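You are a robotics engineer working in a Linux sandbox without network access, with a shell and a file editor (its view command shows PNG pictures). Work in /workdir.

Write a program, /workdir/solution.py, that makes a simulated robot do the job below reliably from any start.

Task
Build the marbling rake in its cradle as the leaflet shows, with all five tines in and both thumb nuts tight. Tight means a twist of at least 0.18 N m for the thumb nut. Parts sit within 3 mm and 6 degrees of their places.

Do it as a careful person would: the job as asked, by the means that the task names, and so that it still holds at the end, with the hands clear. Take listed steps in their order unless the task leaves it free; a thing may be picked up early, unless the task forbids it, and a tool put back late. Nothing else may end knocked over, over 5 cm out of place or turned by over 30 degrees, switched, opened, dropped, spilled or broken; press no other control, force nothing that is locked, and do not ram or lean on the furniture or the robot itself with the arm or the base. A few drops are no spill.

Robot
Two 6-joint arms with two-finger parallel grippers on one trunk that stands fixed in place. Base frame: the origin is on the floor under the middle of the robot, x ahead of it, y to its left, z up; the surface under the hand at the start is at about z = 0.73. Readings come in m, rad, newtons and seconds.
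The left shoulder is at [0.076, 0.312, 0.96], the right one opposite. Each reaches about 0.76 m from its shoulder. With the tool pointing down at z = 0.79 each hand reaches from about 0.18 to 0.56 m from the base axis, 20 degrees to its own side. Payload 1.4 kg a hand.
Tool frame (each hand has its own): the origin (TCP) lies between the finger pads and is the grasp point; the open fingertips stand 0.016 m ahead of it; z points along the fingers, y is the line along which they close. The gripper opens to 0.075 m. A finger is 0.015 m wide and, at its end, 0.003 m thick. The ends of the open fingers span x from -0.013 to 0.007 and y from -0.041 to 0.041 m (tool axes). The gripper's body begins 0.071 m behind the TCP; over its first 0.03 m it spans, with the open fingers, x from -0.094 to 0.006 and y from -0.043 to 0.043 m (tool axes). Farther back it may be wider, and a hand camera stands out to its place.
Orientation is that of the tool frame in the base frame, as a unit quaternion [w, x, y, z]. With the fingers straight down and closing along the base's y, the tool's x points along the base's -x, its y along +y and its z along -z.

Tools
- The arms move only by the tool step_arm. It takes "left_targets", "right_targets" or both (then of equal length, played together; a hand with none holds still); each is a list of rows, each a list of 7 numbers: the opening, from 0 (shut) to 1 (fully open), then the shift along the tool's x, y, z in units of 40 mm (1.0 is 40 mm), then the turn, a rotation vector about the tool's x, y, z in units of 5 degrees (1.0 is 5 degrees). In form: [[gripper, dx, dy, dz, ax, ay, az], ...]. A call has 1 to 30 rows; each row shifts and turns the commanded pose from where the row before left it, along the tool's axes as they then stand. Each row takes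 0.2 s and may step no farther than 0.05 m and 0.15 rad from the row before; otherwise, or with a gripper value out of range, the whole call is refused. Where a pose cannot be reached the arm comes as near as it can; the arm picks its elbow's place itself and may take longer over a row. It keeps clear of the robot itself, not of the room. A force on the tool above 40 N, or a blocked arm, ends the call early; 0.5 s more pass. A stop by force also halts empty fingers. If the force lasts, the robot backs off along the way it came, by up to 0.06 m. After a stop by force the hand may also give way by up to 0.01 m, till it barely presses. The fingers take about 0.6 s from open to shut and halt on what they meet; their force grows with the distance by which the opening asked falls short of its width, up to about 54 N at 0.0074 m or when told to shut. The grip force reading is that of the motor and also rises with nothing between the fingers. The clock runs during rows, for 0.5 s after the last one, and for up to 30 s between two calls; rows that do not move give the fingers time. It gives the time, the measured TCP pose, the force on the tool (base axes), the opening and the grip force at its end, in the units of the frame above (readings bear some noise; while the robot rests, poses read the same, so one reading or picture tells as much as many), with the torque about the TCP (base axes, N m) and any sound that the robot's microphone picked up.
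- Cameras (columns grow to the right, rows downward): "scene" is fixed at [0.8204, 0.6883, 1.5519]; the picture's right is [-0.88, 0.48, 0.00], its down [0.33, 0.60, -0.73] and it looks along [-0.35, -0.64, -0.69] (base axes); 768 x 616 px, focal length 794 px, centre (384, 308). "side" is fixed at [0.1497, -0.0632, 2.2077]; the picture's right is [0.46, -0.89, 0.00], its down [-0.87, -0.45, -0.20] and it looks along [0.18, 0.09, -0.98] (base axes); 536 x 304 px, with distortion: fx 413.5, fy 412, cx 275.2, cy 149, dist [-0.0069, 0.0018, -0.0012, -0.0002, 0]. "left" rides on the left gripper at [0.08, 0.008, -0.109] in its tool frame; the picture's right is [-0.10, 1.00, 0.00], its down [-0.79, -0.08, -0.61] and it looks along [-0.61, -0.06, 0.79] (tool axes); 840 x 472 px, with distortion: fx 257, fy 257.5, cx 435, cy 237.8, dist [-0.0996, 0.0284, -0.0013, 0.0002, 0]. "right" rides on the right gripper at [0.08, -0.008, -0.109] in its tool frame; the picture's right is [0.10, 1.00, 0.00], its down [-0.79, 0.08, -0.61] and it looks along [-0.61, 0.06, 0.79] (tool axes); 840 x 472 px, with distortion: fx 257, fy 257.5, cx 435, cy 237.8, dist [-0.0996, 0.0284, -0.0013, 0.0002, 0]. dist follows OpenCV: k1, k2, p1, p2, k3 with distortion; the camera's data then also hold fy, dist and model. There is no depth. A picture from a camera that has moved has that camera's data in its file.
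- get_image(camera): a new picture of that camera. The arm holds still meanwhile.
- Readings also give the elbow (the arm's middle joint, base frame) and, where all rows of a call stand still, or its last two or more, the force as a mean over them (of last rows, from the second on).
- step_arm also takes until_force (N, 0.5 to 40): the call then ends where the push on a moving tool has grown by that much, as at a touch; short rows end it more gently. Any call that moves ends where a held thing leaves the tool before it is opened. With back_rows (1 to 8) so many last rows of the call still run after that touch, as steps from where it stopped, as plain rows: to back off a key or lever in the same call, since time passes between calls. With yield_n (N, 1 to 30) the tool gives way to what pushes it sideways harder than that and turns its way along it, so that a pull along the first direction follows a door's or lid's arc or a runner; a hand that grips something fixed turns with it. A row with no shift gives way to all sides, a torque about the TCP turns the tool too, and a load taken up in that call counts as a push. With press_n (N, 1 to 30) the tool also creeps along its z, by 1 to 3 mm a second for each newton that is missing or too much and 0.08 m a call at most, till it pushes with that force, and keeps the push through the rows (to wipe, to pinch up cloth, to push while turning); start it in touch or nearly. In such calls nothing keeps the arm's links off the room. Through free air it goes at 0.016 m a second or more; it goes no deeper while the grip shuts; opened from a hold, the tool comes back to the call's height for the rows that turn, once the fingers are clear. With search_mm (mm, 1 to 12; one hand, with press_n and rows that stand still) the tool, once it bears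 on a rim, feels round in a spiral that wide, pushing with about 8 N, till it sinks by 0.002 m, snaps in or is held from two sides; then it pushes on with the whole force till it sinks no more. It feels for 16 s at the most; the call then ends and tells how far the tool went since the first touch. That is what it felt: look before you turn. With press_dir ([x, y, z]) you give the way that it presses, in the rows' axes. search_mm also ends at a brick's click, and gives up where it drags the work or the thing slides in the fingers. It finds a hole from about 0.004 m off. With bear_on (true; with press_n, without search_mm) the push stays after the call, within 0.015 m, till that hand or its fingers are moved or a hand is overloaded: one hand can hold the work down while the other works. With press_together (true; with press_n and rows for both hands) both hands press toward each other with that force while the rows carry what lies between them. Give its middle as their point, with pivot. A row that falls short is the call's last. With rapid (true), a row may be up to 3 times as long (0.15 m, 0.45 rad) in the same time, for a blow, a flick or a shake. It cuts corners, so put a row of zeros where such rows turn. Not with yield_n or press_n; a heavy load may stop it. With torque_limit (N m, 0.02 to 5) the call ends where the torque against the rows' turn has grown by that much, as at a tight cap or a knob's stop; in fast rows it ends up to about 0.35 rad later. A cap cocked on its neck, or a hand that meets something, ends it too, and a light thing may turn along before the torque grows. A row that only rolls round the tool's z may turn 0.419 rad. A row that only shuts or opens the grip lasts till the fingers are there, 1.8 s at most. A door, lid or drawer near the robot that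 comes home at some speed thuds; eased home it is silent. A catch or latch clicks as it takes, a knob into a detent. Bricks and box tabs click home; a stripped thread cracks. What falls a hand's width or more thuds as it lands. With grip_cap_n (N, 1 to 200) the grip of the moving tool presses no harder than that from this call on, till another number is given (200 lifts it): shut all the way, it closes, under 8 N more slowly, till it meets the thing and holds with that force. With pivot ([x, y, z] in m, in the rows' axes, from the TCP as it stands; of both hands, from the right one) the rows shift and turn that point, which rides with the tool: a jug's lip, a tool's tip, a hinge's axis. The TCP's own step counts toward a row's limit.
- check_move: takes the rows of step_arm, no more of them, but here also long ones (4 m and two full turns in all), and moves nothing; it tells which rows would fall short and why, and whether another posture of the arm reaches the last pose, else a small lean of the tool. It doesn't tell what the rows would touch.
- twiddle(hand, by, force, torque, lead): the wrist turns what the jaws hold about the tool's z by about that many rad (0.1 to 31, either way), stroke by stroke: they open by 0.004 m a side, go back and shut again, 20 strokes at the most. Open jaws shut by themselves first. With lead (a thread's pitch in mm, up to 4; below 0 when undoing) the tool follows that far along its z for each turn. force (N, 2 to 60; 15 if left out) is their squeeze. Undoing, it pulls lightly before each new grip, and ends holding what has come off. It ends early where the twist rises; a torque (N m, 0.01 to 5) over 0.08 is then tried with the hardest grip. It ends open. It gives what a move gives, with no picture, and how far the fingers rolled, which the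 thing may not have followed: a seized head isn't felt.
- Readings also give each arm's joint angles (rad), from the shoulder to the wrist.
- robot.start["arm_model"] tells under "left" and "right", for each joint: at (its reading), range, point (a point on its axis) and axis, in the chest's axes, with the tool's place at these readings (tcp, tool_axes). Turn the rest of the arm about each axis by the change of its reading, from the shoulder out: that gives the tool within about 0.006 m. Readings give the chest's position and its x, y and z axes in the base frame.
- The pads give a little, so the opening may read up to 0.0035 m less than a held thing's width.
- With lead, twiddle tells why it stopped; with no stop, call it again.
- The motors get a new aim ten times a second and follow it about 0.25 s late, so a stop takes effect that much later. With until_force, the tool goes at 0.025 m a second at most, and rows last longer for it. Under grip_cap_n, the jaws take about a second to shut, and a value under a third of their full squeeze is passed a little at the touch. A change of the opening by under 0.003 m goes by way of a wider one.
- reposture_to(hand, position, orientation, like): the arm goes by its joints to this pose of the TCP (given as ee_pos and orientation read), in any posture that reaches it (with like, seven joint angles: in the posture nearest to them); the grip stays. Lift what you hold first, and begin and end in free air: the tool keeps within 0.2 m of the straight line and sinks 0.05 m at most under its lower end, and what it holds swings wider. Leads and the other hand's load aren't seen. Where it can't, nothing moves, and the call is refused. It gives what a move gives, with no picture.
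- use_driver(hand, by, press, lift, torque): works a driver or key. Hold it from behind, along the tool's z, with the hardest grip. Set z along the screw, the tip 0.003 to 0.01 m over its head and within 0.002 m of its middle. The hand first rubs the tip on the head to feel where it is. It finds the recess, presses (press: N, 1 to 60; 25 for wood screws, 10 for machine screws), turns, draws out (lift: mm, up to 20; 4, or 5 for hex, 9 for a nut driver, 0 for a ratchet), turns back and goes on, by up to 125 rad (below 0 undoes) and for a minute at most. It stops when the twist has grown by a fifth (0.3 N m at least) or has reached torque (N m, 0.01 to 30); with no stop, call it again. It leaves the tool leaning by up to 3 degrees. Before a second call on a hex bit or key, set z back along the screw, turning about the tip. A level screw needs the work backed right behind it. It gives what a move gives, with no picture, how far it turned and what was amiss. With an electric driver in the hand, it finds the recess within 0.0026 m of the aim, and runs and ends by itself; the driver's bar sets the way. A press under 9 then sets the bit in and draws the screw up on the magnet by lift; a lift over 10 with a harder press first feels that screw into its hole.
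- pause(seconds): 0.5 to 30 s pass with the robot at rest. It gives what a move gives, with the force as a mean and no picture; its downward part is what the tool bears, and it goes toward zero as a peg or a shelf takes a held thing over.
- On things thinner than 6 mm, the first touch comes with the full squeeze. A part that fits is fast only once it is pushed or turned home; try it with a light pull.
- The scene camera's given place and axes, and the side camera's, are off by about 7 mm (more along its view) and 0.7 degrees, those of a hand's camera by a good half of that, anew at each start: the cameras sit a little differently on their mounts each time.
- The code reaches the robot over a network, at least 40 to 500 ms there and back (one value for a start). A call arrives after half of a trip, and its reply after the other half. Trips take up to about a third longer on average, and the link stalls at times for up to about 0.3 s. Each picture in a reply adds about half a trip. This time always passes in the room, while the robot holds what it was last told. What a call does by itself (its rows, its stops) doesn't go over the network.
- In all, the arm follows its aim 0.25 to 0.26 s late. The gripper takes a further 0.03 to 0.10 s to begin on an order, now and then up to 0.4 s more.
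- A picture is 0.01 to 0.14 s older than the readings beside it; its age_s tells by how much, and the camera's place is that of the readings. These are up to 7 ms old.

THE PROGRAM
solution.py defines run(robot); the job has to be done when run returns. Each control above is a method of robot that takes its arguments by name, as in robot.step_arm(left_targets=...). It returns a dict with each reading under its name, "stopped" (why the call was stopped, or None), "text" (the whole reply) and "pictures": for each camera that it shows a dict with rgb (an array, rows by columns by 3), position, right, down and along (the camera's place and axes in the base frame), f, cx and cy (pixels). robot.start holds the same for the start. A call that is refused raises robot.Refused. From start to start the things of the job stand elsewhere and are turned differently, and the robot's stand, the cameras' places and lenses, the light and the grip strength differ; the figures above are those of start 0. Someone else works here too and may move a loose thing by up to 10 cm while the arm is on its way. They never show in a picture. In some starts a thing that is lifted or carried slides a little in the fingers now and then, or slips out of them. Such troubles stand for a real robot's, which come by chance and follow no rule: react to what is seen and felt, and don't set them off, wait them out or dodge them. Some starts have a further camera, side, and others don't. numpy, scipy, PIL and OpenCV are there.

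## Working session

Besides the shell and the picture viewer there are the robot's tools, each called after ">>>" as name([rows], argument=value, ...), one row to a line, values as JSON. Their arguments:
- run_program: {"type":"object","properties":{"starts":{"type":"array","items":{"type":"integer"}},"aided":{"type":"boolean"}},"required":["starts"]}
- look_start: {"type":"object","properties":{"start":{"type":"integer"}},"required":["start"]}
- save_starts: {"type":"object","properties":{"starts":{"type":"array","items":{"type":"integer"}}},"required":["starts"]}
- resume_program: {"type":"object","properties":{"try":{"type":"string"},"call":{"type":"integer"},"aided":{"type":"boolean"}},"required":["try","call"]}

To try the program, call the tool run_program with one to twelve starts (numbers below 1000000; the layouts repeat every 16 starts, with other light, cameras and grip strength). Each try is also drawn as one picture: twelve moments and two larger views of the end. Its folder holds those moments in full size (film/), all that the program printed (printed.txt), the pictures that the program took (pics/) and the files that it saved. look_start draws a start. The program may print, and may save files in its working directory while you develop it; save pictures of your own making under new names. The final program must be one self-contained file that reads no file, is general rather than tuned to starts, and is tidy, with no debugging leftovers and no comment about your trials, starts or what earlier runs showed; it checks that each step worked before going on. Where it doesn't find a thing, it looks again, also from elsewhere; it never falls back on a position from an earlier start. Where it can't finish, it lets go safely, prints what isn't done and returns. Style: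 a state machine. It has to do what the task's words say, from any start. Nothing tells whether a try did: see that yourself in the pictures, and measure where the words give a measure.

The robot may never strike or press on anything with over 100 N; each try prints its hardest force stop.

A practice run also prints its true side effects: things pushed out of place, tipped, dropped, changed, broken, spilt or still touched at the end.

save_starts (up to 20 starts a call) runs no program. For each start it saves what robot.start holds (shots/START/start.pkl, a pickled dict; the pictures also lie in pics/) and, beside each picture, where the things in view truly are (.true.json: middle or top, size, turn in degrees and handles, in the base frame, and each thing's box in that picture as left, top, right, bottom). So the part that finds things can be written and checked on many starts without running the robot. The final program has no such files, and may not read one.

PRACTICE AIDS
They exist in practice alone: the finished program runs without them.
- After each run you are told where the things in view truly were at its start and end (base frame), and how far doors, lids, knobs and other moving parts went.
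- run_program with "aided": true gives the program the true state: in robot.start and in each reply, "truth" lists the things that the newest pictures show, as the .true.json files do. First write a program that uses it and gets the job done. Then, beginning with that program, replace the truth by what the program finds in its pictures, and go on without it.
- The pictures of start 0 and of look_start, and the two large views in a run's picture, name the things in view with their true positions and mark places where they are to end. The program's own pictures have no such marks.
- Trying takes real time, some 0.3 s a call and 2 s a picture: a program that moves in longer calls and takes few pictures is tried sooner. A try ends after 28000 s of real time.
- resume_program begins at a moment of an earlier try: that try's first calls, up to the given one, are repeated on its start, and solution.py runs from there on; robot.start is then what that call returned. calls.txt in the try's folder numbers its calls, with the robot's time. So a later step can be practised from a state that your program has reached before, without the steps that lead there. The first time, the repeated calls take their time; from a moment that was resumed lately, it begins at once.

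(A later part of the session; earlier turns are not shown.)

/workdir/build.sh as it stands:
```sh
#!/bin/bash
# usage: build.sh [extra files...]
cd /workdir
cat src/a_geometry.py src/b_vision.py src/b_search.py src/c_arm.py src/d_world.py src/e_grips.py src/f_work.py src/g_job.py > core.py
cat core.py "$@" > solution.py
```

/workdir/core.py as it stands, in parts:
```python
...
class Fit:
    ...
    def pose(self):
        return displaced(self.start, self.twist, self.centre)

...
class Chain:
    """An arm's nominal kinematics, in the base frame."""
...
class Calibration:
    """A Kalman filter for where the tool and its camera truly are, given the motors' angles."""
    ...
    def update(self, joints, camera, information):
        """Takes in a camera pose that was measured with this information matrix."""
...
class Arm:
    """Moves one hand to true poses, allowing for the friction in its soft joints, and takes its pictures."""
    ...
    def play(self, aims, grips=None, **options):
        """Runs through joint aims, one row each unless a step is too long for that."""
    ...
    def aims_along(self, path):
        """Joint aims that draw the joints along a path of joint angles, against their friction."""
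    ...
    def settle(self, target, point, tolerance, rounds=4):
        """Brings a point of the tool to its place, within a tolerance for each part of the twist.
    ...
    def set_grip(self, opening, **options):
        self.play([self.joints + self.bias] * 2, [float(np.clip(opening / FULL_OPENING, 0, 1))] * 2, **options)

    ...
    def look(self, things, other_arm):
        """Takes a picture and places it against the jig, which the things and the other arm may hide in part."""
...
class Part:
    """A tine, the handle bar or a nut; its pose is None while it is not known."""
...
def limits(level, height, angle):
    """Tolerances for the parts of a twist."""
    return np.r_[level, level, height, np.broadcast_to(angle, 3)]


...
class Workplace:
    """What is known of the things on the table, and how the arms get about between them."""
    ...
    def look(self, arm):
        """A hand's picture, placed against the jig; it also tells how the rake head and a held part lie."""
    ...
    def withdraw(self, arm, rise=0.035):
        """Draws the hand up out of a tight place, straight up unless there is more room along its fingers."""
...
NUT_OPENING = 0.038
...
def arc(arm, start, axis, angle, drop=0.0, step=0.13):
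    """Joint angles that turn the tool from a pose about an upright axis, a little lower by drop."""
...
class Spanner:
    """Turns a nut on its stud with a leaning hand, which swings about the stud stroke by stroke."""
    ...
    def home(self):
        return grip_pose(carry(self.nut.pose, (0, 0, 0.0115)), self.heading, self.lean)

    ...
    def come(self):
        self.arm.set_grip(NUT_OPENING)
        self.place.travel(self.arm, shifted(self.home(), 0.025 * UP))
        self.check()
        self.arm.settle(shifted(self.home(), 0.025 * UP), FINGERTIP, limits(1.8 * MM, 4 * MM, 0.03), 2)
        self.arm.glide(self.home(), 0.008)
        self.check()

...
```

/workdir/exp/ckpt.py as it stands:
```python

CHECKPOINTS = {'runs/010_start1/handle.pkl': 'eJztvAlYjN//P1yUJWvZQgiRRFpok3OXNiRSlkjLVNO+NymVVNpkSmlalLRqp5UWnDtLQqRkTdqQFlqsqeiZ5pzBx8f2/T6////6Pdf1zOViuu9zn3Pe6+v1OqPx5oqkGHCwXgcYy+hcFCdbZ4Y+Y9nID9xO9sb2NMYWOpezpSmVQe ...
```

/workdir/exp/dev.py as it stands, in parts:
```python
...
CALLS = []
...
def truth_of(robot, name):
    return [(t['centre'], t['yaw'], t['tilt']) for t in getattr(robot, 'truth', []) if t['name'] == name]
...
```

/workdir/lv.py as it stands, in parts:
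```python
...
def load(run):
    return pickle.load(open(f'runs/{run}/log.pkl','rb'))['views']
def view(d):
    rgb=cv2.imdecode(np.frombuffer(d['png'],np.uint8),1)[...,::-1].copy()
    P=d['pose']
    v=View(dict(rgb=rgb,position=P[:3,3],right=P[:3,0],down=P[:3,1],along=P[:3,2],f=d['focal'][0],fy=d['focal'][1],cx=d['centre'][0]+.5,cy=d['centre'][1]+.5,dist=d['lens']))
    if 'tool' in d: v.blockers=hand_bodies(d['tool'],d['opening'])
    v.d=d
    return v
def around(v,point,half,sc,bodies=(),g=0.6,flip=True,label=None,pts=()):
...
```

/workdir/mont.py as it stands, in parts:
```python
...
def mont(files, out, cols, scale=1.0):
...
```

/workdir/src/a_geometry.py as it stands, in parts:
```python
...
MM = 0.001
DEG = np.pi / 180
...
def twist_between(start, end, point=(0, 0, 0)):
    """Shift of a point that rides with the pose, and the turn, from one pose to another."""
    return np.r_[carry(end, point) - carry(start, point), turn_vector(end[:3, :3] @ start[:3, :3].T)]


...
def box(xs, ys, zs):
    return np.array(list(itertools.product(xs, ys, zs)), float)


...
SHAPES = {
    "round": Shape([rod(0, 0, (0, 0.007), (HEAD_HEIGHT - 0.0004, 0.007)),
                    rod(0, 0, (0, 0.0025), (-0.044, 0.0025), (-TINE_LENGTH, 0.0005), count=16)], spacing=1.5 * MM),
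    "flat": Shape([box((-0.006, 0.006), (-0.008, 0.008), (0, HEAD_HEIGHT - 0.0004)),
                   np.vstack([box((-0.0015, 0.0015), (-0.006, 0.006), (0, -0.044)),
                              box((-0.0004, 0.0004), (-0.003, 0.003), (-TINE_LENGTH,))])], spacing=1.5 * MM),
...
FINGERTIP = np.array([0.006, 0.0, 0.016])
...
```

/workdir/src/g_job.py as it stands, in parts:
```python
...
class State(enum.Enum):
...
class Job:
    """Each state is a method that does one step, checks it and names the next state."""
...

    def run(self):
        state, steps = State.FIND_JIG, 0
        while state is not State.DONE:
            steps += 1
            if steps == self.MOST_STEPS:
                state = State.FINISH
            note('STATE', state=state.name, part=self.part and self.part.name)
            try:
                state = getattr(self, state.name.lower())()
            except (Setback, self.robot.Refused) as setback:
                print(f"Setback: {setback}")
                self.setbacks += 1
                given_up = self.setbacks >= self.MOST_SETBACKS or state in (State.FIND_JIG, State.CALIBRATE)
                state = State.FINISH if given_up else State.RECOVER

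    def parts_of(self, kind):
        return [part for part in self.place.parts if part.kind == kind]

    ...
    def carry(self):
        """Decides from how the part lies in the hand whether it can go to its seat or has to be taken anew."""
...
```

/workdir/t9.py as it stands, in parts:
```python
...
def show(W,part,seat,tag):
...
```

```bash
cd /workdir; grep -n -E "^==|plan|carry|exact|spanner|cinch|STOP|fitted|grip|shut" runs/014_start4/dev.txt | cut -c1-200 | awk '{print}' | sed -n '1,200p' | grep -v -E "== (CARRY|CHOOSE|TAKE)" | cut -d: -f2- ; echo; awk '/== SCREW/{f=1} f' runs/014_start4/dev.txt | grep -E "stroke|measure" | sed -e 's/truth=//' | cut -c1-170 | sed -n '26,45p;66,90p'
```

```text
== FIND_JIG None c0 t0
== CALIBRATE None c0 t9
== SEEK None c19 t50
   exact kind=handle score=1.4 at=[  91.4 -263.1  740. ] tilt=0 support=0.8 count=430 n=2 near=0 looks=1
   exact kind=nut score=1.71 at=[-60.1 123.1 741.2] tilt=1 support=0.91 count=174 n=3 near=0 looks=1
   exact kind=nut score=1.22 at=[-36.9 299.2 730.3] tilt=4 support=0.79 count=107 n=2 near=1 looks=1
   plan part=round tine worth=0.97 arm=left g=40 heading=0 lean=30 side=0 fitting=True
   at grip miss=[ 0.4 -0.6  1.2 -4.   2.4 -2.9]
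   shut opening=12.5 width=14.0
17 l measure_grip c38 0.87  [-0.   0.  -0.5] held 0.93/56  [-0.  -0.2 -0.1  0.9  2.4 -0.6]
   carry seat=0.97 rest=0.0
== FIT round tine c38 t136
   fitted off=[-0.4  0.6 -0.2  0.3 -0.9  0.5] support=0.8461538553237915 count=39
   plan part=round tine worth=1.0 arm=left g=40 heading=0 lean=30 side=0 fitting=True
   at grip miss=[-0.6  0.2  0.  -0.7 -0.8 -0.9]
   shut opening=12.5 width=14.0
38 l measure_grip c87 0.85  [-0.1  0.2 -0.8] held 0.80/54  [ 0.  -0.1  0.   1.6  1.  -0.8]
   carry seat=1.0 rest=0.0
== FIT round tine c87 t230
   fitted off=[ 0.  -0.1 -0.5  1.  -0.6 -0.1] support=0.8001184463500977 count=41
   plan part=round tine worth=0.96 arm=right g=44 heading=0 lean=40 side=0 fitting=True
   at grip miss=[ 0.1  0.6  0.7 10.4 -6.7  7.3]
   shut opening=12.5 width=14.0
50 r measure_grip c115 0.91  [-0.5 -0.5 -0. ] held 0.75/59  [-0.1 -0.  -0.   0.9 -1.5 -0.8]
   grip was=0.7457627058029175 now=[0.8, 0.92] change=[-1.2 -0.1  0.9  2.9 10.9  1.4]
   carry seat=0.94 rest=0.0
== FIT round tine c115 t287
   fitted off=[-0.4  0.5 -0.4  0.  -0.2 -0.2] support=0.8823529481887817 count=17
   plan part=flat tine worth=0.92 arm=left g=52 heading=0 lean=60 side=0 fitting=True
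   at grip miss=[-1.2  0.1 -0.8 -1.9  3.5 -1.3]
   shut opening=14.9 width=16.0
69 l measure_grip c169 0.90  [-0.3 -0.1 -0.7] held 0.92/78  [-0.2 -0.2 -0.   0.4 -0.6 -1.1]
   carry seat=0.94 rest=0.4
== FIT flat tine c169 t387
   fitted off=[ 0.2 -0.3  0.2  0.6 -0.4  3. ] support=0.9459459185600281 count=74
   plan part=flat tine worth=0.86 arm=right g=102 heading=90 lean=40 side=0 fitting=True
   at grip miss=[-0.  -0.1 -0.5  1.8 -5.8 -1.2]
   shut opening=10.9 width=12.0
82 r measure_grip c201 0.95  [ 0.3 -0.2 -0. ] held 0.97/64  [-0.   0.  -0.1  0.3  2.3 -0.6]
   carry seat=0.75 rest=0.0
== FIT flat tine c201 t449
   fitted off=[-0.4  0.7  0.2 -0.2 -0.2 -0.4] support=0.8636363744735718 count=22
   plan part=handle bar worth=1.18 arm=right g=25 heading=6 lean=35 side=0 fitting=True
   at grip miss=[-0.8  0.2 -0.6 -0.5 -0.1  0.5]
   shut opening=63.4 width=64.0
103 r measure_grip c248 0.97  [-0.4 -0.3 -0.6] held 0.77/358  [-0.3  0.   0.   0.3  5.6  1.6]
   carry seat=1.0 rest=0.6
== FIT handle bar c248 t527
   fitted off=[ 0.2  0.  -0.   0.1 15.5 -0.6] support=0.7592191696166992 count=341
   plan part=thumb nut worth=0.95 arm=left g=84 heading=66 lean=27 side=-2 fitting=True
   at grip miss=[  1.   -0.2   0.4  -8.3 -12.6   0.3]
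   shut opening=27.4 width=29.0
118 l measure_grip c285 0.87  [-0.1 -0.  -0.1] held 0.88/51  [-0.1 -0.   0.   0.2  0.1 -0.1]
   carry seat=1.0 rest=0.5
== FIT thumb nut c285 t593
   fitted off=[ 0.  -0.1 -0.  -0.7 -0.1  2. ] support=0.8383181691169739 count=69
   plan part=thumb nut worth=0.99 arm=left g=86 heading=0 lean=35 side=0 fitting=True
   at grip miss=[-0.2 -0.4  0.7  2.5 -1.3 -5.5]
   shut opening=27.1 width=29.0
142 l measure_grip c344 0.74  [-0.4  0.3 -0.3] held 0.80/56  [-0.   0.   0.  -0.1  1.9  0.1]
   carry seat=1.0 rest=0.49
== FIT thumb nut c344 t711
   fitted off=[-0.2  0.4 -0.5 -0.1 -0.1  2.3] support=0.7699119448661804 count=67
== SCREW thumb nut c378 t792
   spanner side=left lean=29.999999999999996 heading=59.99999999999999 sweep=110.0
== SCREW thumb nut c492 t1138
   spanner side=right lean=29.999999999999996 heading=90.0 sweep=110.0
   STOP step_arm stopped in row 25 (right hand): the torque grew by the amount asked; the commanded pose is now the measured one
   cinch angle=3.0 turned=-1.9 T=[0.32, -0.08, 0.27]
   cinch angle=5.5 turned=-3.9 T=[0.11, -0.07, 0.31]
   cinch angle=8.0 turned=-6.2 T=[0.2, -0.11, 0.32]
   cinch angle=10.5 turned=-8.5 T=[0.24, -0.11, 0.46]
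   cinch angle=13.0 turned=-11.0 T=[0.19, -0.1, 0.45]
   cinch angle=15.5 turned=-13.3 T=[0.15, -0.07, 0.4]
   cinch angle=18.0 turned=-15.8 T=[0.24, -0.09, 0.44]
   cinch angle=20.5 turned=-18.3 T=[0.22, -0.1, 0.49]
   STOP step_arm stopped in row 3 (right hand): the torque grew by the amount asked; the commanded pose is now the measured one
   cinch angle=3.0 turned=-1.1 T=[0.11, 0.06, 0.3]
   cinch angle=5.5 turned=-2.5 T=[0.01, 0.08, 0.52]
   cinch angle=8.0 turned=-5.0 T=[-0.05, 0.06, 0.55]
   cinch angle=10.5 turned=-8.1 T=[0.02, 0.09, 0.49]
   cinch angle=13.0 turned=-10.1 T=[-0.04, 0.1, 0.54]
   cinch angle=15.5 turned=-12.4 T=[-0.01, 0.08, 0.6]
== SCREW thumb nut c605 t1510
   spanner side=left lean=29.999999999999996 heading=59.99999999999999 sweep=110.0
   STOP step_arm stopped in row 16 (left hand): the torque grew by the amount asked; the commanded pose is now the measured one
   cinch angle=3.0 turned=-1.4 T=[0.09, -0.03, 0.2]
   cinch angle=5.5 turned=-3.3 T=[0.21, -0.1, 0.4]
   cinch angle=8.0 turned=-4.6 T=[0.19, 0.01, 0.56]
== INSPECT thumb nut c629 t1579
== FINISH thumb nut c629 t1579

     measure nut 0.89/68 [-0.1 -0.1  0.2  0.  -0.1 -0. ] z 819.9
   stroke turned=-72 gap=0.6 T=[-0.05, -0.01, 0.13] [([0.506, 0.127, 0.828], 26.0, 0), ([0.506, -0.029, 0.834], -17.0, 0)]
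     measure nut 0.77/71 [-0.  -0.  -0.1 -0.  -0.1  0. ] z 819.5
     measure nut 0.79/66 [ 0.1 -0.1  0.3  0.3 -0.3 -0.2] z 819.7
     measure nut 0.84/68 [ 0.6 -0.2 -0.5  0.6  0.4 -0.4] z 825.8
     measure nut 0.71/71 [ 0.2 -0.1  0.3  0.4  0.4 -0.1] z 826.1
   stroke turned=-109 gap=6.8 T=[-0.1, 0.0, 0.11] [([0.506, 0.127, 0.828], 25.0, 0), ([0.505, -0.029, 0.834], -127.0, 0)]
   stroke turned=-110 gap=6.4 T=[0.2, 0.0, 0.11] [([0.506, 0.127, 0.828], 25.0, 0), ([0.505, -0.029, 0.834], 123.0, 0)]
   stroke turned=-110 gap=6.0 T=[0.16, -0.02, 0.13] [([0.506, 0.127, 0.828], 25.0, 0), ([0.505, -0.029, 0.833], 13.0, 1)]
   stroke turned=-110 gap=5.6 T=[0.1, 0.03, 0.16] [([0.506, 0.127, 0.828], 25.0, 1), ([0.506, -0.029, 0.833], -96.0, 1)]
     measure nut 0.86/67 [-0.4 -0.1  0.1  0.2  0.   0.3] z 824.8
   stroke turned=-110 gap=5.4 T=[-0.09, -0.02, 0.16] [([0.506, 0.127, 0.828], 25.0, 0), ([0.505, -0.029, 0.832], 155.0, 0)]
   stroke turned=-110 gap=5.0 T=[0.02, -0.08, 0.12] [([0.506, 0.127, 0.828], 25.0, 0), ([0.505, -0.029, 0.832], 46.0, 0)]
   stroke turned=-110 gap=4.6 T=[0.08, 0.01, 0.15] [([0.506, 0.127, 0.828], 25.0, 0), ([0.505, -0.029, 0.832], -64.0, 0)]
   stroke turned=-109 gap=4.2 T=[-0.02, -0.03, 0.17] [([0.506, 0.127, 0.828], 25.0, 0), ([0.505, -0.029, 0.831], -173.0, 0)]
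     measure nut 0.76/69 [-0.1 -0.1  0.   0.3 -0.1  0. ] z 823.3
   stroke turned=-110 gap=3.9 T=[0.04, 0.04, 0.13] [([0.506, 0.127, 0.828], 25.0, 0), ([0.505, -0.029, 0.831], 78.0, 0)]
   stroke turned=-110 gap=3.5 T=[0.18, -0.03, 0.08] [([0.506, 0.127, 0.828], 26.0, 1), ([0.506, -0.029, 0.831], -31.0, 1)]
   stroke turned=-110 gap=3.1 T=[-0.06, -0.03, 0.15] [([0.506, 0.127, 0.828], 25.0, 1), ([0.505, -0.029, 0.83], -141.0, 1)]
   stroke turned=-109 gap=2.8 T=[-0.12, -0.03, 0.15] [([0.506, 0.127, 0.828], 25.0, 0), ([0.505, -0.029, 0.83], 110.0, 0)]
   STOP step_arm stopped in row 16 (left hand): the torque grew by the amount asked; the commanded pose is now the measured one
   stroke turned=-59 gap=0.3 T=[0.19, 0.01, 0.56] [([0.506, 0.128, 0.827], -137.0, 0), ([0.505, -0.028, 0.827], 61.0, 0)]
     measure nut 0.85/62 [ 0.   1.   0.1 -0.5  0.   0.5] z 819.4
```

```bash
cd /workdir && grep -E "exact|move early" runs/014_start23/dev.txt; awk '/plan part=handle/{f=1} f' runs/014_start23/dev.txt | cut -c1-200 | head -40
```

```text
   exact kind=handle score=1.33 at=[121.2  15.1 741.1] tilt=1 support=0.87 count=435 n=2 near=0 looks=1
   exact kind=nut score=1.5 at=[100.7 270.8 743.3] tilt=0 support=0.86 count=60 n=1 near=1 looks=1
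   exact kind=nut score=1.32 at=[-99.3  74.3 734.7] tilt=32 support=0.87 count=146 n=3 near=1 looks=1
   plan part=handle bar worth=0.22 arm=right g=71 heading=24 lean=31 side=-10 fitting=False
== TAKE handle bar c182 t433
79 r take c185 0.88  [-1.6 -1.8  1.7] 
     measure handle 0.84/341 [-0.7 -1.9  0.7  2.7  1.1 -1.5] z 741.8
80 r align c187 0.86  [ 0.2 -0.1 -0.3] 
     measure handle 0.91/364 [ 0.   0.2 -0.1 -1.3  1.5 -0.1] z 741.6
81 r align c189 0.81  [0.1 0.6 0.1] 
     measure handle 0.92/369 [ 0.   0.2 -0.  -1.4  0.4 -1.3] z 741.6
82 r align c194 0.83  [-0.3  0.  -0.6] 
     measure handle 0.90/364 [ 0.   0.1 -0.   1.  -0.3  1.4] z 741.6
   at grip miss=[-0.2  0.3  0.6  0.8  0.7 -0.1]
   shut opening=63.2 width=64.0
83 r take c199 0.81  [ 0.4 -0.3  0.3] 
     measure handle 0.91/369 [-0.   0.2 -0.   0.7 -0.3 -0.8] z 741.5
84 r measure_grip c201 0.84  [ 0.   0.4 -1.4] held 0.90/368  [-0.   0.   0.  -0.1  1.4  0.1]
== CARRY handle bar c201 t462
   carry seat=0.0 rest=0.6
== LAY_DOWN handle bar c201 t462
   STOP step_arm stopped in row 8 (right hand): the held thing left the tool; the commanded pose is now the measured one
Setback: the right arm was stopped: stopped in row 8 (right hand): the held thing left the tool; the commanded pose is now the measured one
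== RECOVER handle bar c202 t466
Setback: the right arm cannot reach along a line
== RECOVER handle bar c204 t468
Setback: the right arm cannot reach along a line
== RECOVER handle bar c205 t468
Setback: the right arm cannot reach along a line
== RECOVER handle bar c206 t469
Setback: the right arm cannot reach along a line
== RECOVER handle bar c207 t470
Setback: the right arm cannot reach along a line
== RECOVER handle bar c208 t472
Setback: the right arm cannot reach along a line
== RECOVER handle bar c209 t472
Setback: the right arm cannot reach along a line
== RECOVER handle bar c210 t473
Setback: the right arm cannot reach along a line
== RECOVER handle bar c211 t473
Setback: the right arm cannot reach along a line
== RECOVER handle bar c212 t474
Setback: the right arm cannot reach along a line
```

```bash
cd /workdir && cat > show.py <<'E'
from lv import *
import sys
run=sys.argv[1]; kind=sys.argv[2]; half=int(sys.argv[3]); ds=load(run)
ims=[]
for k in map(int,sys.argv[4:]):
    d=ds[k]; v=view(d)
    bodies=[(SHAPES[kk],p) for kk,p in d.get('parts',[]) if p is not None and (kk==kind or kind=='all')]
    c=carry(d['tool'],FINGERTIP) if 'tool' in d else np.array([0,0,.78])
    ims.append(around(v,c,(int(half*1.3),half),max(1,round(190/half)),bodies,label=k))
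mont(ims,'v/show.png',3)
E
python show.py 014_start23 handle 95 79 82 83 84; sed -n '199,206p' runs/014_start23/calls.txt | cut -c1-200
cat > embed.py <<'E'
import sys,base64,zlib,pickle
d={}
for a in sys.argv[1:]:
    run,call=a.split(':')
    S=[s for s in pickle.load(open(f'runs/{run}/log.pkl','rb'))['states'] if s['calls']==int(call)]
    d[a]=base64.b64encode(zlib.compress(pickle.dumps(S[-1]))).decode(); print(a,S[-1]['state'])
open('exp/ckpt.py','w').write('\nCHECKPOINTS = '+repr(d)+'\n')
E
cat > exp/resume.py <<'E'

import base64, zlib
def restore(robot):
    best = None
    for name, blob in CHECKPOINTS.items():
        d = pickle.loads(zlib.decompress(base64.b64decode(blob)))
        miss = sum(abs(np.array(a['reply'][a['side'] + '_joint angles']) - robot.start[a['side'] + '_joint angles']).sum() for a in d['arms'])
        if best is None or miss < best[0]: best = (miss, name, d)
    miss, name, d = best
    print('restored', name, miss)
    W = Workplace.__new__(Workplace)
    W.robot, W.rake, W.arms, W.fixed_cameras, W.base = robot, d['rake'], [], d['cameras'], d['base']
    W.spots = carry(W.base, box((0.29, 0.35), (-0.2, -0.1, 0, 0.1, 0.2), (0,)))[:, :2]
    W.random = np.random.RandomState(1)
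    W.parts = []
    for p in d['parts']:
        W.parts.append(Part(p['kind'])); W.parts[-1].__dict__.update(p)
    held = [p for p in W.parts if p.in_hand is not None]
    for a, c, k in zip(d['arms'], d['chains'], d['cals']):
        arm = Arm.__new__(Arm); arm.__dict__.update(a); arm.robot = robot; arm.held = held[0] if held and not arm.parked else None
        arm.chain = Chain.__new__(Chain); arm.chain.__dict__.update(c)
        arm.calibration = Calibration.__new__(Calibration); arm.calibration.__dict__.update(k); arm.calibration.chain = arm.chain
        W.arms.append(arm)
    CALLS.extend(['x'] * d['calls'])
    job = Job(robot); job.place = W
    return job, State[d['state']]
def main(robot):
    job, state = restore(robot)
    job.run(state)
E
cat > exp/e15.py <<'E'

def main(robot):
    job, state = restore(robot)
    W = job.place
    for nut in job.parts_of('nut')[::-1]:
        s = Spanner(W, nut); s.heading -= 40 * DEG; arm = s.arm
        s.come(); arm.settle(s.home(), FINGERTIP, limits(1.5 * MM, 1.5 * MM, 0.03), 2)
        print(truth_of(robot, 'thumb nut'))
        arm.set_grip(0); start = arm.tool; axis = nut.pose[:3, 3]
        for a in np.arange(0, 16, 1.5):
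            arm.play(arm.aims_along(arc(arm, start, axis, a * DEG, MM)[-1:] * 2)); r = arm.reply; W.look(arm)
            print('LOOSEN', a, round(twist_between(start, arm.tool)[5] / DEG, 1), r[arm.side + '_torque'], [t[1] for t in truth_of(robot, 'thumb nut')])
        start = arm.tool
        for a in np.arange(0, 30, 1.5):
            arm.play(arm.aims_along(arc(arm, start, axis, -a * DEG, MM)[-1:] * 2)); r = arm.reply; W.look(arm)
            print('TIGHTEN', a, round(twist_between(start, arm.tool)[5] / DEG, 1), r[arm.side + '_torque'], [t[1] for t in truth_of(robot, 'thumb nut')])
            if r[arm.side + '_torque'][2] > 0.6: break
        arm.set_grip(NUT_OPENING); W.withdraw(arm, 0.025)
E
sed -i 's/    def run(self):\n        state, steps/XX/' src/g_job.py && python - <<'E'
s=open('/workdir/src/g_job.py').read()
s=s.replace('''    def run(self):
        state, steps = State.FIND_JIG, 0
''','''    def run(self, state=State.FIND_JIG):
        steps = 0
''')
open('/workdir/src/g_job.py','w').write(s)
E
python embed.py 014_start4:629 && ./build.sh exp/dev.py exp/ckpt.py exp/resume.py exp/e15.py; tail -3 runs/014_start4/calls.txt | cut -c1-150
```

```text
199 291.8 s get_image
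200 293.8 s step_arm
201 293.9 s get_image
202 297.2 s step_arm
203 298.2 s step_arm
204 299.2 s step_arm
205 300.3 s step_arm
206 301.3 s step_arm
014_start4:629 INSPECT
628 961.7 s step_arm
629 961.8 s get_image
630 965.6 s step_arm
```

View /workdir/v/show.png

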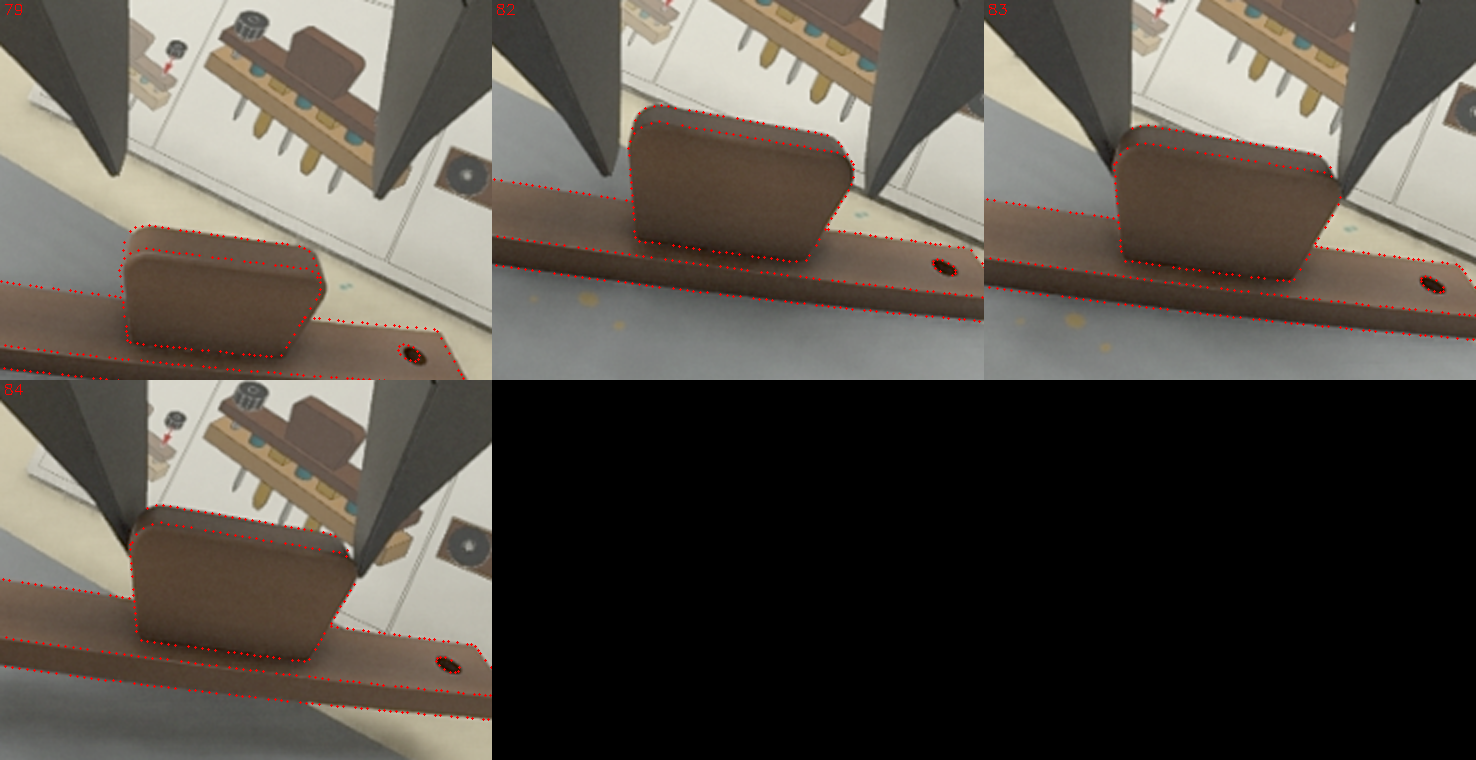

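```bash
cd /workdir && ls && wc -l src/* && cat build.sh && cat exp/e15.py
```

```text
an1.py
an2.py
an3.py
an3.txt
an4.py
an5.py
an6.py
an7.py
an8.py
build.sh
core.py
crop.py
dump.py
embed.py
exp
feas.py
kin.py
lv.py
mont.py
old
pics
plot.py
runs
shapefit.py
shots
show.py
solution.py
src
src_v1
start0
t1.py
t10.py
t11.py
t12.py
t13.py
t14.py
t15.py
t16.py
t17.py
t18.py
t2.py
t3.py
t4.py
t5.py
t6.py
t7.py
t8.py
t9.py
v
views.pkl
views5.pkl
vis0.py
zoom.py
  294 src/a_geometry.py
  144 src/b_search.py
  264 src/b_vision.py
  373 src/c_arm.py
  263 src/d_world.py
  143 src/e_grips.py
  249 src/f_work.py
  200 src/g_job.py
 1930 total
#!/bin/bash
# usage: build.sh [extra files...]
cd /workdir
cat src/a_geometry.py src/b_vision.py src/b_search.py src/c_arm.py src/d_world.py src/e_grips.py src/f_work.py src/g_job.py > core.py
cat core.py "$@" > solution.py

def main(robot):
    job, state = restore(robot)
    W = job.place
    for nut in job.parts_of('nut')[::-1]:
        s = Spanner(W, nut); s.heading -= 40 * DEG; arm = s.arm
        s.come(); arm.settle(s.home(), FINGERTIP, limits(1.5 * MM, 1.5 * MM, 0.03), 2)
        print(truth_of(robot, 'thumb nut'))
        arm.set_grip(0); start = arm.tool; axis = nut.pose[:3, 3]
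        for a in np.arange(0, 16, 1.5):
            arm.play(arm.aims_along(arc(arm, start, axis, a * DEG, MM)[-1:] * 2)); r = arm.reply; W.look(arm)
            print('LOOSEN', a, round(twist_between(start, arm.tool)[5] / DEG, 1), r[arm.side + '_torque'], [t[1] for t in truth_of(robot, 'thumb nut')])
        start = arm.tool
        for a in np.arange(0, 30, 1.5):
            arm.play(arm.aims_along(arc(arm, start, axis, -a * DEG, MM)[-1:] * 2)); r = arm.reply; W.look(arm)
            print('TIGHTEN', a, round(twist_between(start, arm.tool)[5] / DEG, 1), r[arm.side + '_torque'], [t[1] for t in truth_of(robot, 'thumb nut')])
            if r[arm.side + '_torque'][2] > 0.6: break
        arm.set_grip(NUT_OPENING); W.withdraw(arm, 0.025)
```

>>> resume_program(try="014_start4", call=629, aided=true)

```text
start 4: the program ran to its end; ended at 1044 s after 110 calls; force stops 0; side effects: none; picture: runs/015_start4/film.png
truly, at the start (base frame, m): round tine middle [0.47, 0.27, 0.775], turned -90.0 degrees; round tine middle [0.47, 0.215, 0.775], turned -90.0 degrees; round tine middle [0.47, -0.17, 0.775], turned -90.0 degrees; flat tine middle [0.53, 0.245, 0.775], turned -90.0 degrees; flat tine middle [0.47, -0.115, 0.775], turned -90.0 degrees; handle bar middle [0.597, -0.215, 0.765], turned -84.0 degrees; thumb nut middle [0.468, 0.35, 0.738], turned -46.0 degrees; thumb nut middle [0.445, 0.173, 0.749], turned 41.0 degrees; orange poured coaster middle [0.525, -0.49, 0.734], turned -93.0 degrees; purple poured coaster middle [0.515, 0.595, 0.734], turned -86.0 degrees
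truly, at the end (base frame, m): round tine middle [0.506, 0.102, 0.777], turned -33.0 degrees; round tine middle [0.505, 0.05, 0.777], turned -86.0 degrees; round tine middle [0.505, -0.002, 0.777], turned -22.0 degrees; flat tine middle [0.505, 0.076, 0.777], turned -90.0 degrees; flat tine middle [0.505, 0.024, 0.777], turned -90.0 degrees; handle bar middle [0.506, 0.05, 0.833], turned -91.0 degrees; thumb nut middle [0.506, 0.128, 0.827], turned -137.0 degrees; thumb nut middle [0.505, -0.028, 0.827], turned 70.0 degrees; rake head middle [0.505, 0.05, 0.804], turned -90.0 degrees; rake parts board middle [0.54, 0.05, 0.761], turned -90.0 degrees; rake leaflet middle [0.815, -0.072, 0.863], turned -87.0 degrees; purple poured coaster middle [0.515, 0.595, 0.734], turned -86.0 degrees
  calls 739 time 206
```

```bash
cd /workdir && grep -E "LOOSEN|TIGHTEN|thumb" runs/015_start4/dev.txt runs/015_start4/printed.txt | cut -c1-260 | head -130
```

```text
runs/015_start4/dev.txt:LOOSEN 0.0 -0.0 [-0.05, 0.02, -0.03] [-137.0, 61.0]
runs/015_start4/dev.txt:LOOSEN 1.5 0.7 [-0.01, -0.04, -0.12] [-136.0, 61.0]
runs/015_start4/dev.txt:LOOSEN 3.0 1.8 [0.09, -0.03, -0.19] [-135.0, 61.0]
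runs/015_start4/dev.txt:LOOSEN 4.5 2.9 [0.1, -0.06, -0.2] [-134.0, 61.0]
runs/015_start4/dev.txt:LOOSEN 6.0 4.8 [0.09, -0.02, -0.2] [-132.0, 62.0]
runs/015_start4/dev.txt:LOOSEN 7.5 6.6 [0.03, -0.03, -0.18] [-130.0, 62.0]
runs/015_start4/dev.txt:LOOSEN 9.0 7.8 [0.0, 0.02, -0.17] [-129.0, 62.0]
runs/015_start4/dev.txt:LOOSEN 10.5 9.2 [-0.04, 0.0, -0.16] [-127.0, 62.0]
runs/015_start4/dev.txt:LOOSEN 12.0 11.1 [-0.09, -0.02, -0.13] [-125.0, 62.0]
runs/015_start4/dev.txt:LOOSEN 13.5 12.4 [-0.01, -0.01, -0.15] [-124.0, 62.0]
runs/015_start4/dev.txt:LOOSEN 15.0 14.0 [0.02, 0.01, -0.21] [-123.0, 62.0]
runs/015_start4/dev.txt:TIGHTEN 0.0 -0.0 [-0.05, -0.05, -0.01] [-123.0, 62.0]
runs/015_start4/dev.txt:TIGHTEN 1.5 -0.8 [0.11, -0.04, 0.16] [-123.0, 61.0]
runs/015_start4/dev.txt:TIGHTEN 3.0 -2.1 [0.12, -0.07, 0.19] [-125.0, 61.0]
runs/015_start4/dev.txt:TIGHTEN 4.5 -3.4 [0.03, -0.02, 0.19] [-126.0, 61.0]
runs/015_start4/dev.txt:TIGHTEN 6.0 -4.9 [0.16, 0.05, 0.22] [-128.0, 61.0]
runs/015_start4/dev.txt:TIGHTEN 7.5 -6.2 [0.18, 0.02, 0.31] [-129.0, 61.0]
runs/015_start4/dev.txt:TIGHTEN 9.0 -7.6 [0.16, 0.02, 0.32] [-130.0, 61.0]
runs/015_start4/dev.txt:TIGHTEN 10.5 -9.2 [0.09, 0.06, 0.2] [-132.0, 61.0]
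runs/015_start4/dev.txt:TIGHTEN 12.0 -11.0 [0.1, 0.05, 0.25] [-134.0, 61.0]
runs/015_start4/dev.txt:TIGHTEN 13.5 -12.4 [0.07, 0.05, 0.22] [-135.0, 61.0]
runs/015_start4/dev.txt:TIGHTEN 15.0 -13.9 [0.1, 0.07, 0.22] [-137.0, 61.0]
runs/015_start4/dev.txt:TIGHTEN 16.5 -14.1 [0.35, 0.14, 0.6] [-137.0, 61.0]
runs/015_start4/dev.txt:TIGHTEN 18.0 -14.3 [0.39, 0.11, 0.84] [-137.0, 61.0]
runs/015_start4/dev.txt:LOOSEN 0.0 0.0 [-0.05, 0.13, 0.03] [-137.0, 61.0]
runs/015_start4/dev.txt:LOOSEN 1.5 0.6 [-0.01, -0.03, -0.18] [-136.0, 62.0]
runs/015_start4/dev.txt:LOOSEN 3.0 0.8 [0.02, -0.06, -0.34] [-136.0, 62.0]
runs/015_start4/dev.txt:LOOSEN 4.5 1.1 [0.13, -0.06, -0.64] [-136.0, 62.0]
runs/015_start4/dev.txt:LOOSEN 6.0 2.1 [-0.03, -0.07, -0.77] [-136.0, 63.0]
runs/015_start4/dev.txt:LOOSEN 7.5 3.2 [0.13, -0.11, -0.79] [-136.0, 64.0]
runs/015_start4/dev.txt:LOOSEN 9.0 4.7 [0.11, -0.08, -0.79] [-136.0, 66.0]
runs/015_start4/dev.txt:LOOSEN 10.5 6.5 [0.15, -0.09, -0.8] [-136.0, 67.0]
runs/015_start4/dev.txt:LOOSEN 12.0 8.3 [0.09, -0.07, -0.77] [-136.0, 69.0]
runs/015_start4/dev.txt:LOOSEN 13.5 9.8 [0.13, -0.08, -0.74] [-136.0, 71.0]
runs/015_start4/dev.txt:LOOSEN 15.0 11.6 [0.14, -0.13, -0.75] [-136.0, 72.0]
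runs/015_start4/dev.txt:TIGHTEN 0.0 0.1 [-0.04, 0.04, -0.01] [-136.0, 73.0]
runs/015_start4/dev.txt:TIGHTEN 1.5 -0.3 [-0.01, -0.07, 0.14] [-136.0, 72.0]
runs/015_start4/dev.txt:TIGHTEN 3.0 -0.7 [-0.07, 0.11, 0.39] [-137.0, 72.0]
runs/015_start4/dev.txt:TIGHTEN 4.5 -1.7 [-0.02, 0.08, 0.55] [-137.0, 72.0]
runs/015_start4/dev.txt:TIGHTEN 6.0 -3.0 [-0.07, 0.14, 0.6] [-137.0, 71.0]
runs/015_start4/dev.txt:TIGHTEN 7.5 -4.2 [-0.06, 0.16, 0.55] [-137.0, 71.0]
runs/015_start4/dev.txt:TIGHTEN 9.0 -5.6 [-0.02, 0.13, 0.59] [-137.0, 71.0]
runs/015_start4/dev.txt:TIGHTEN 10.5 -6.6 [-0.15, 0.13, 0.75] [-137.0, 70.0]
```

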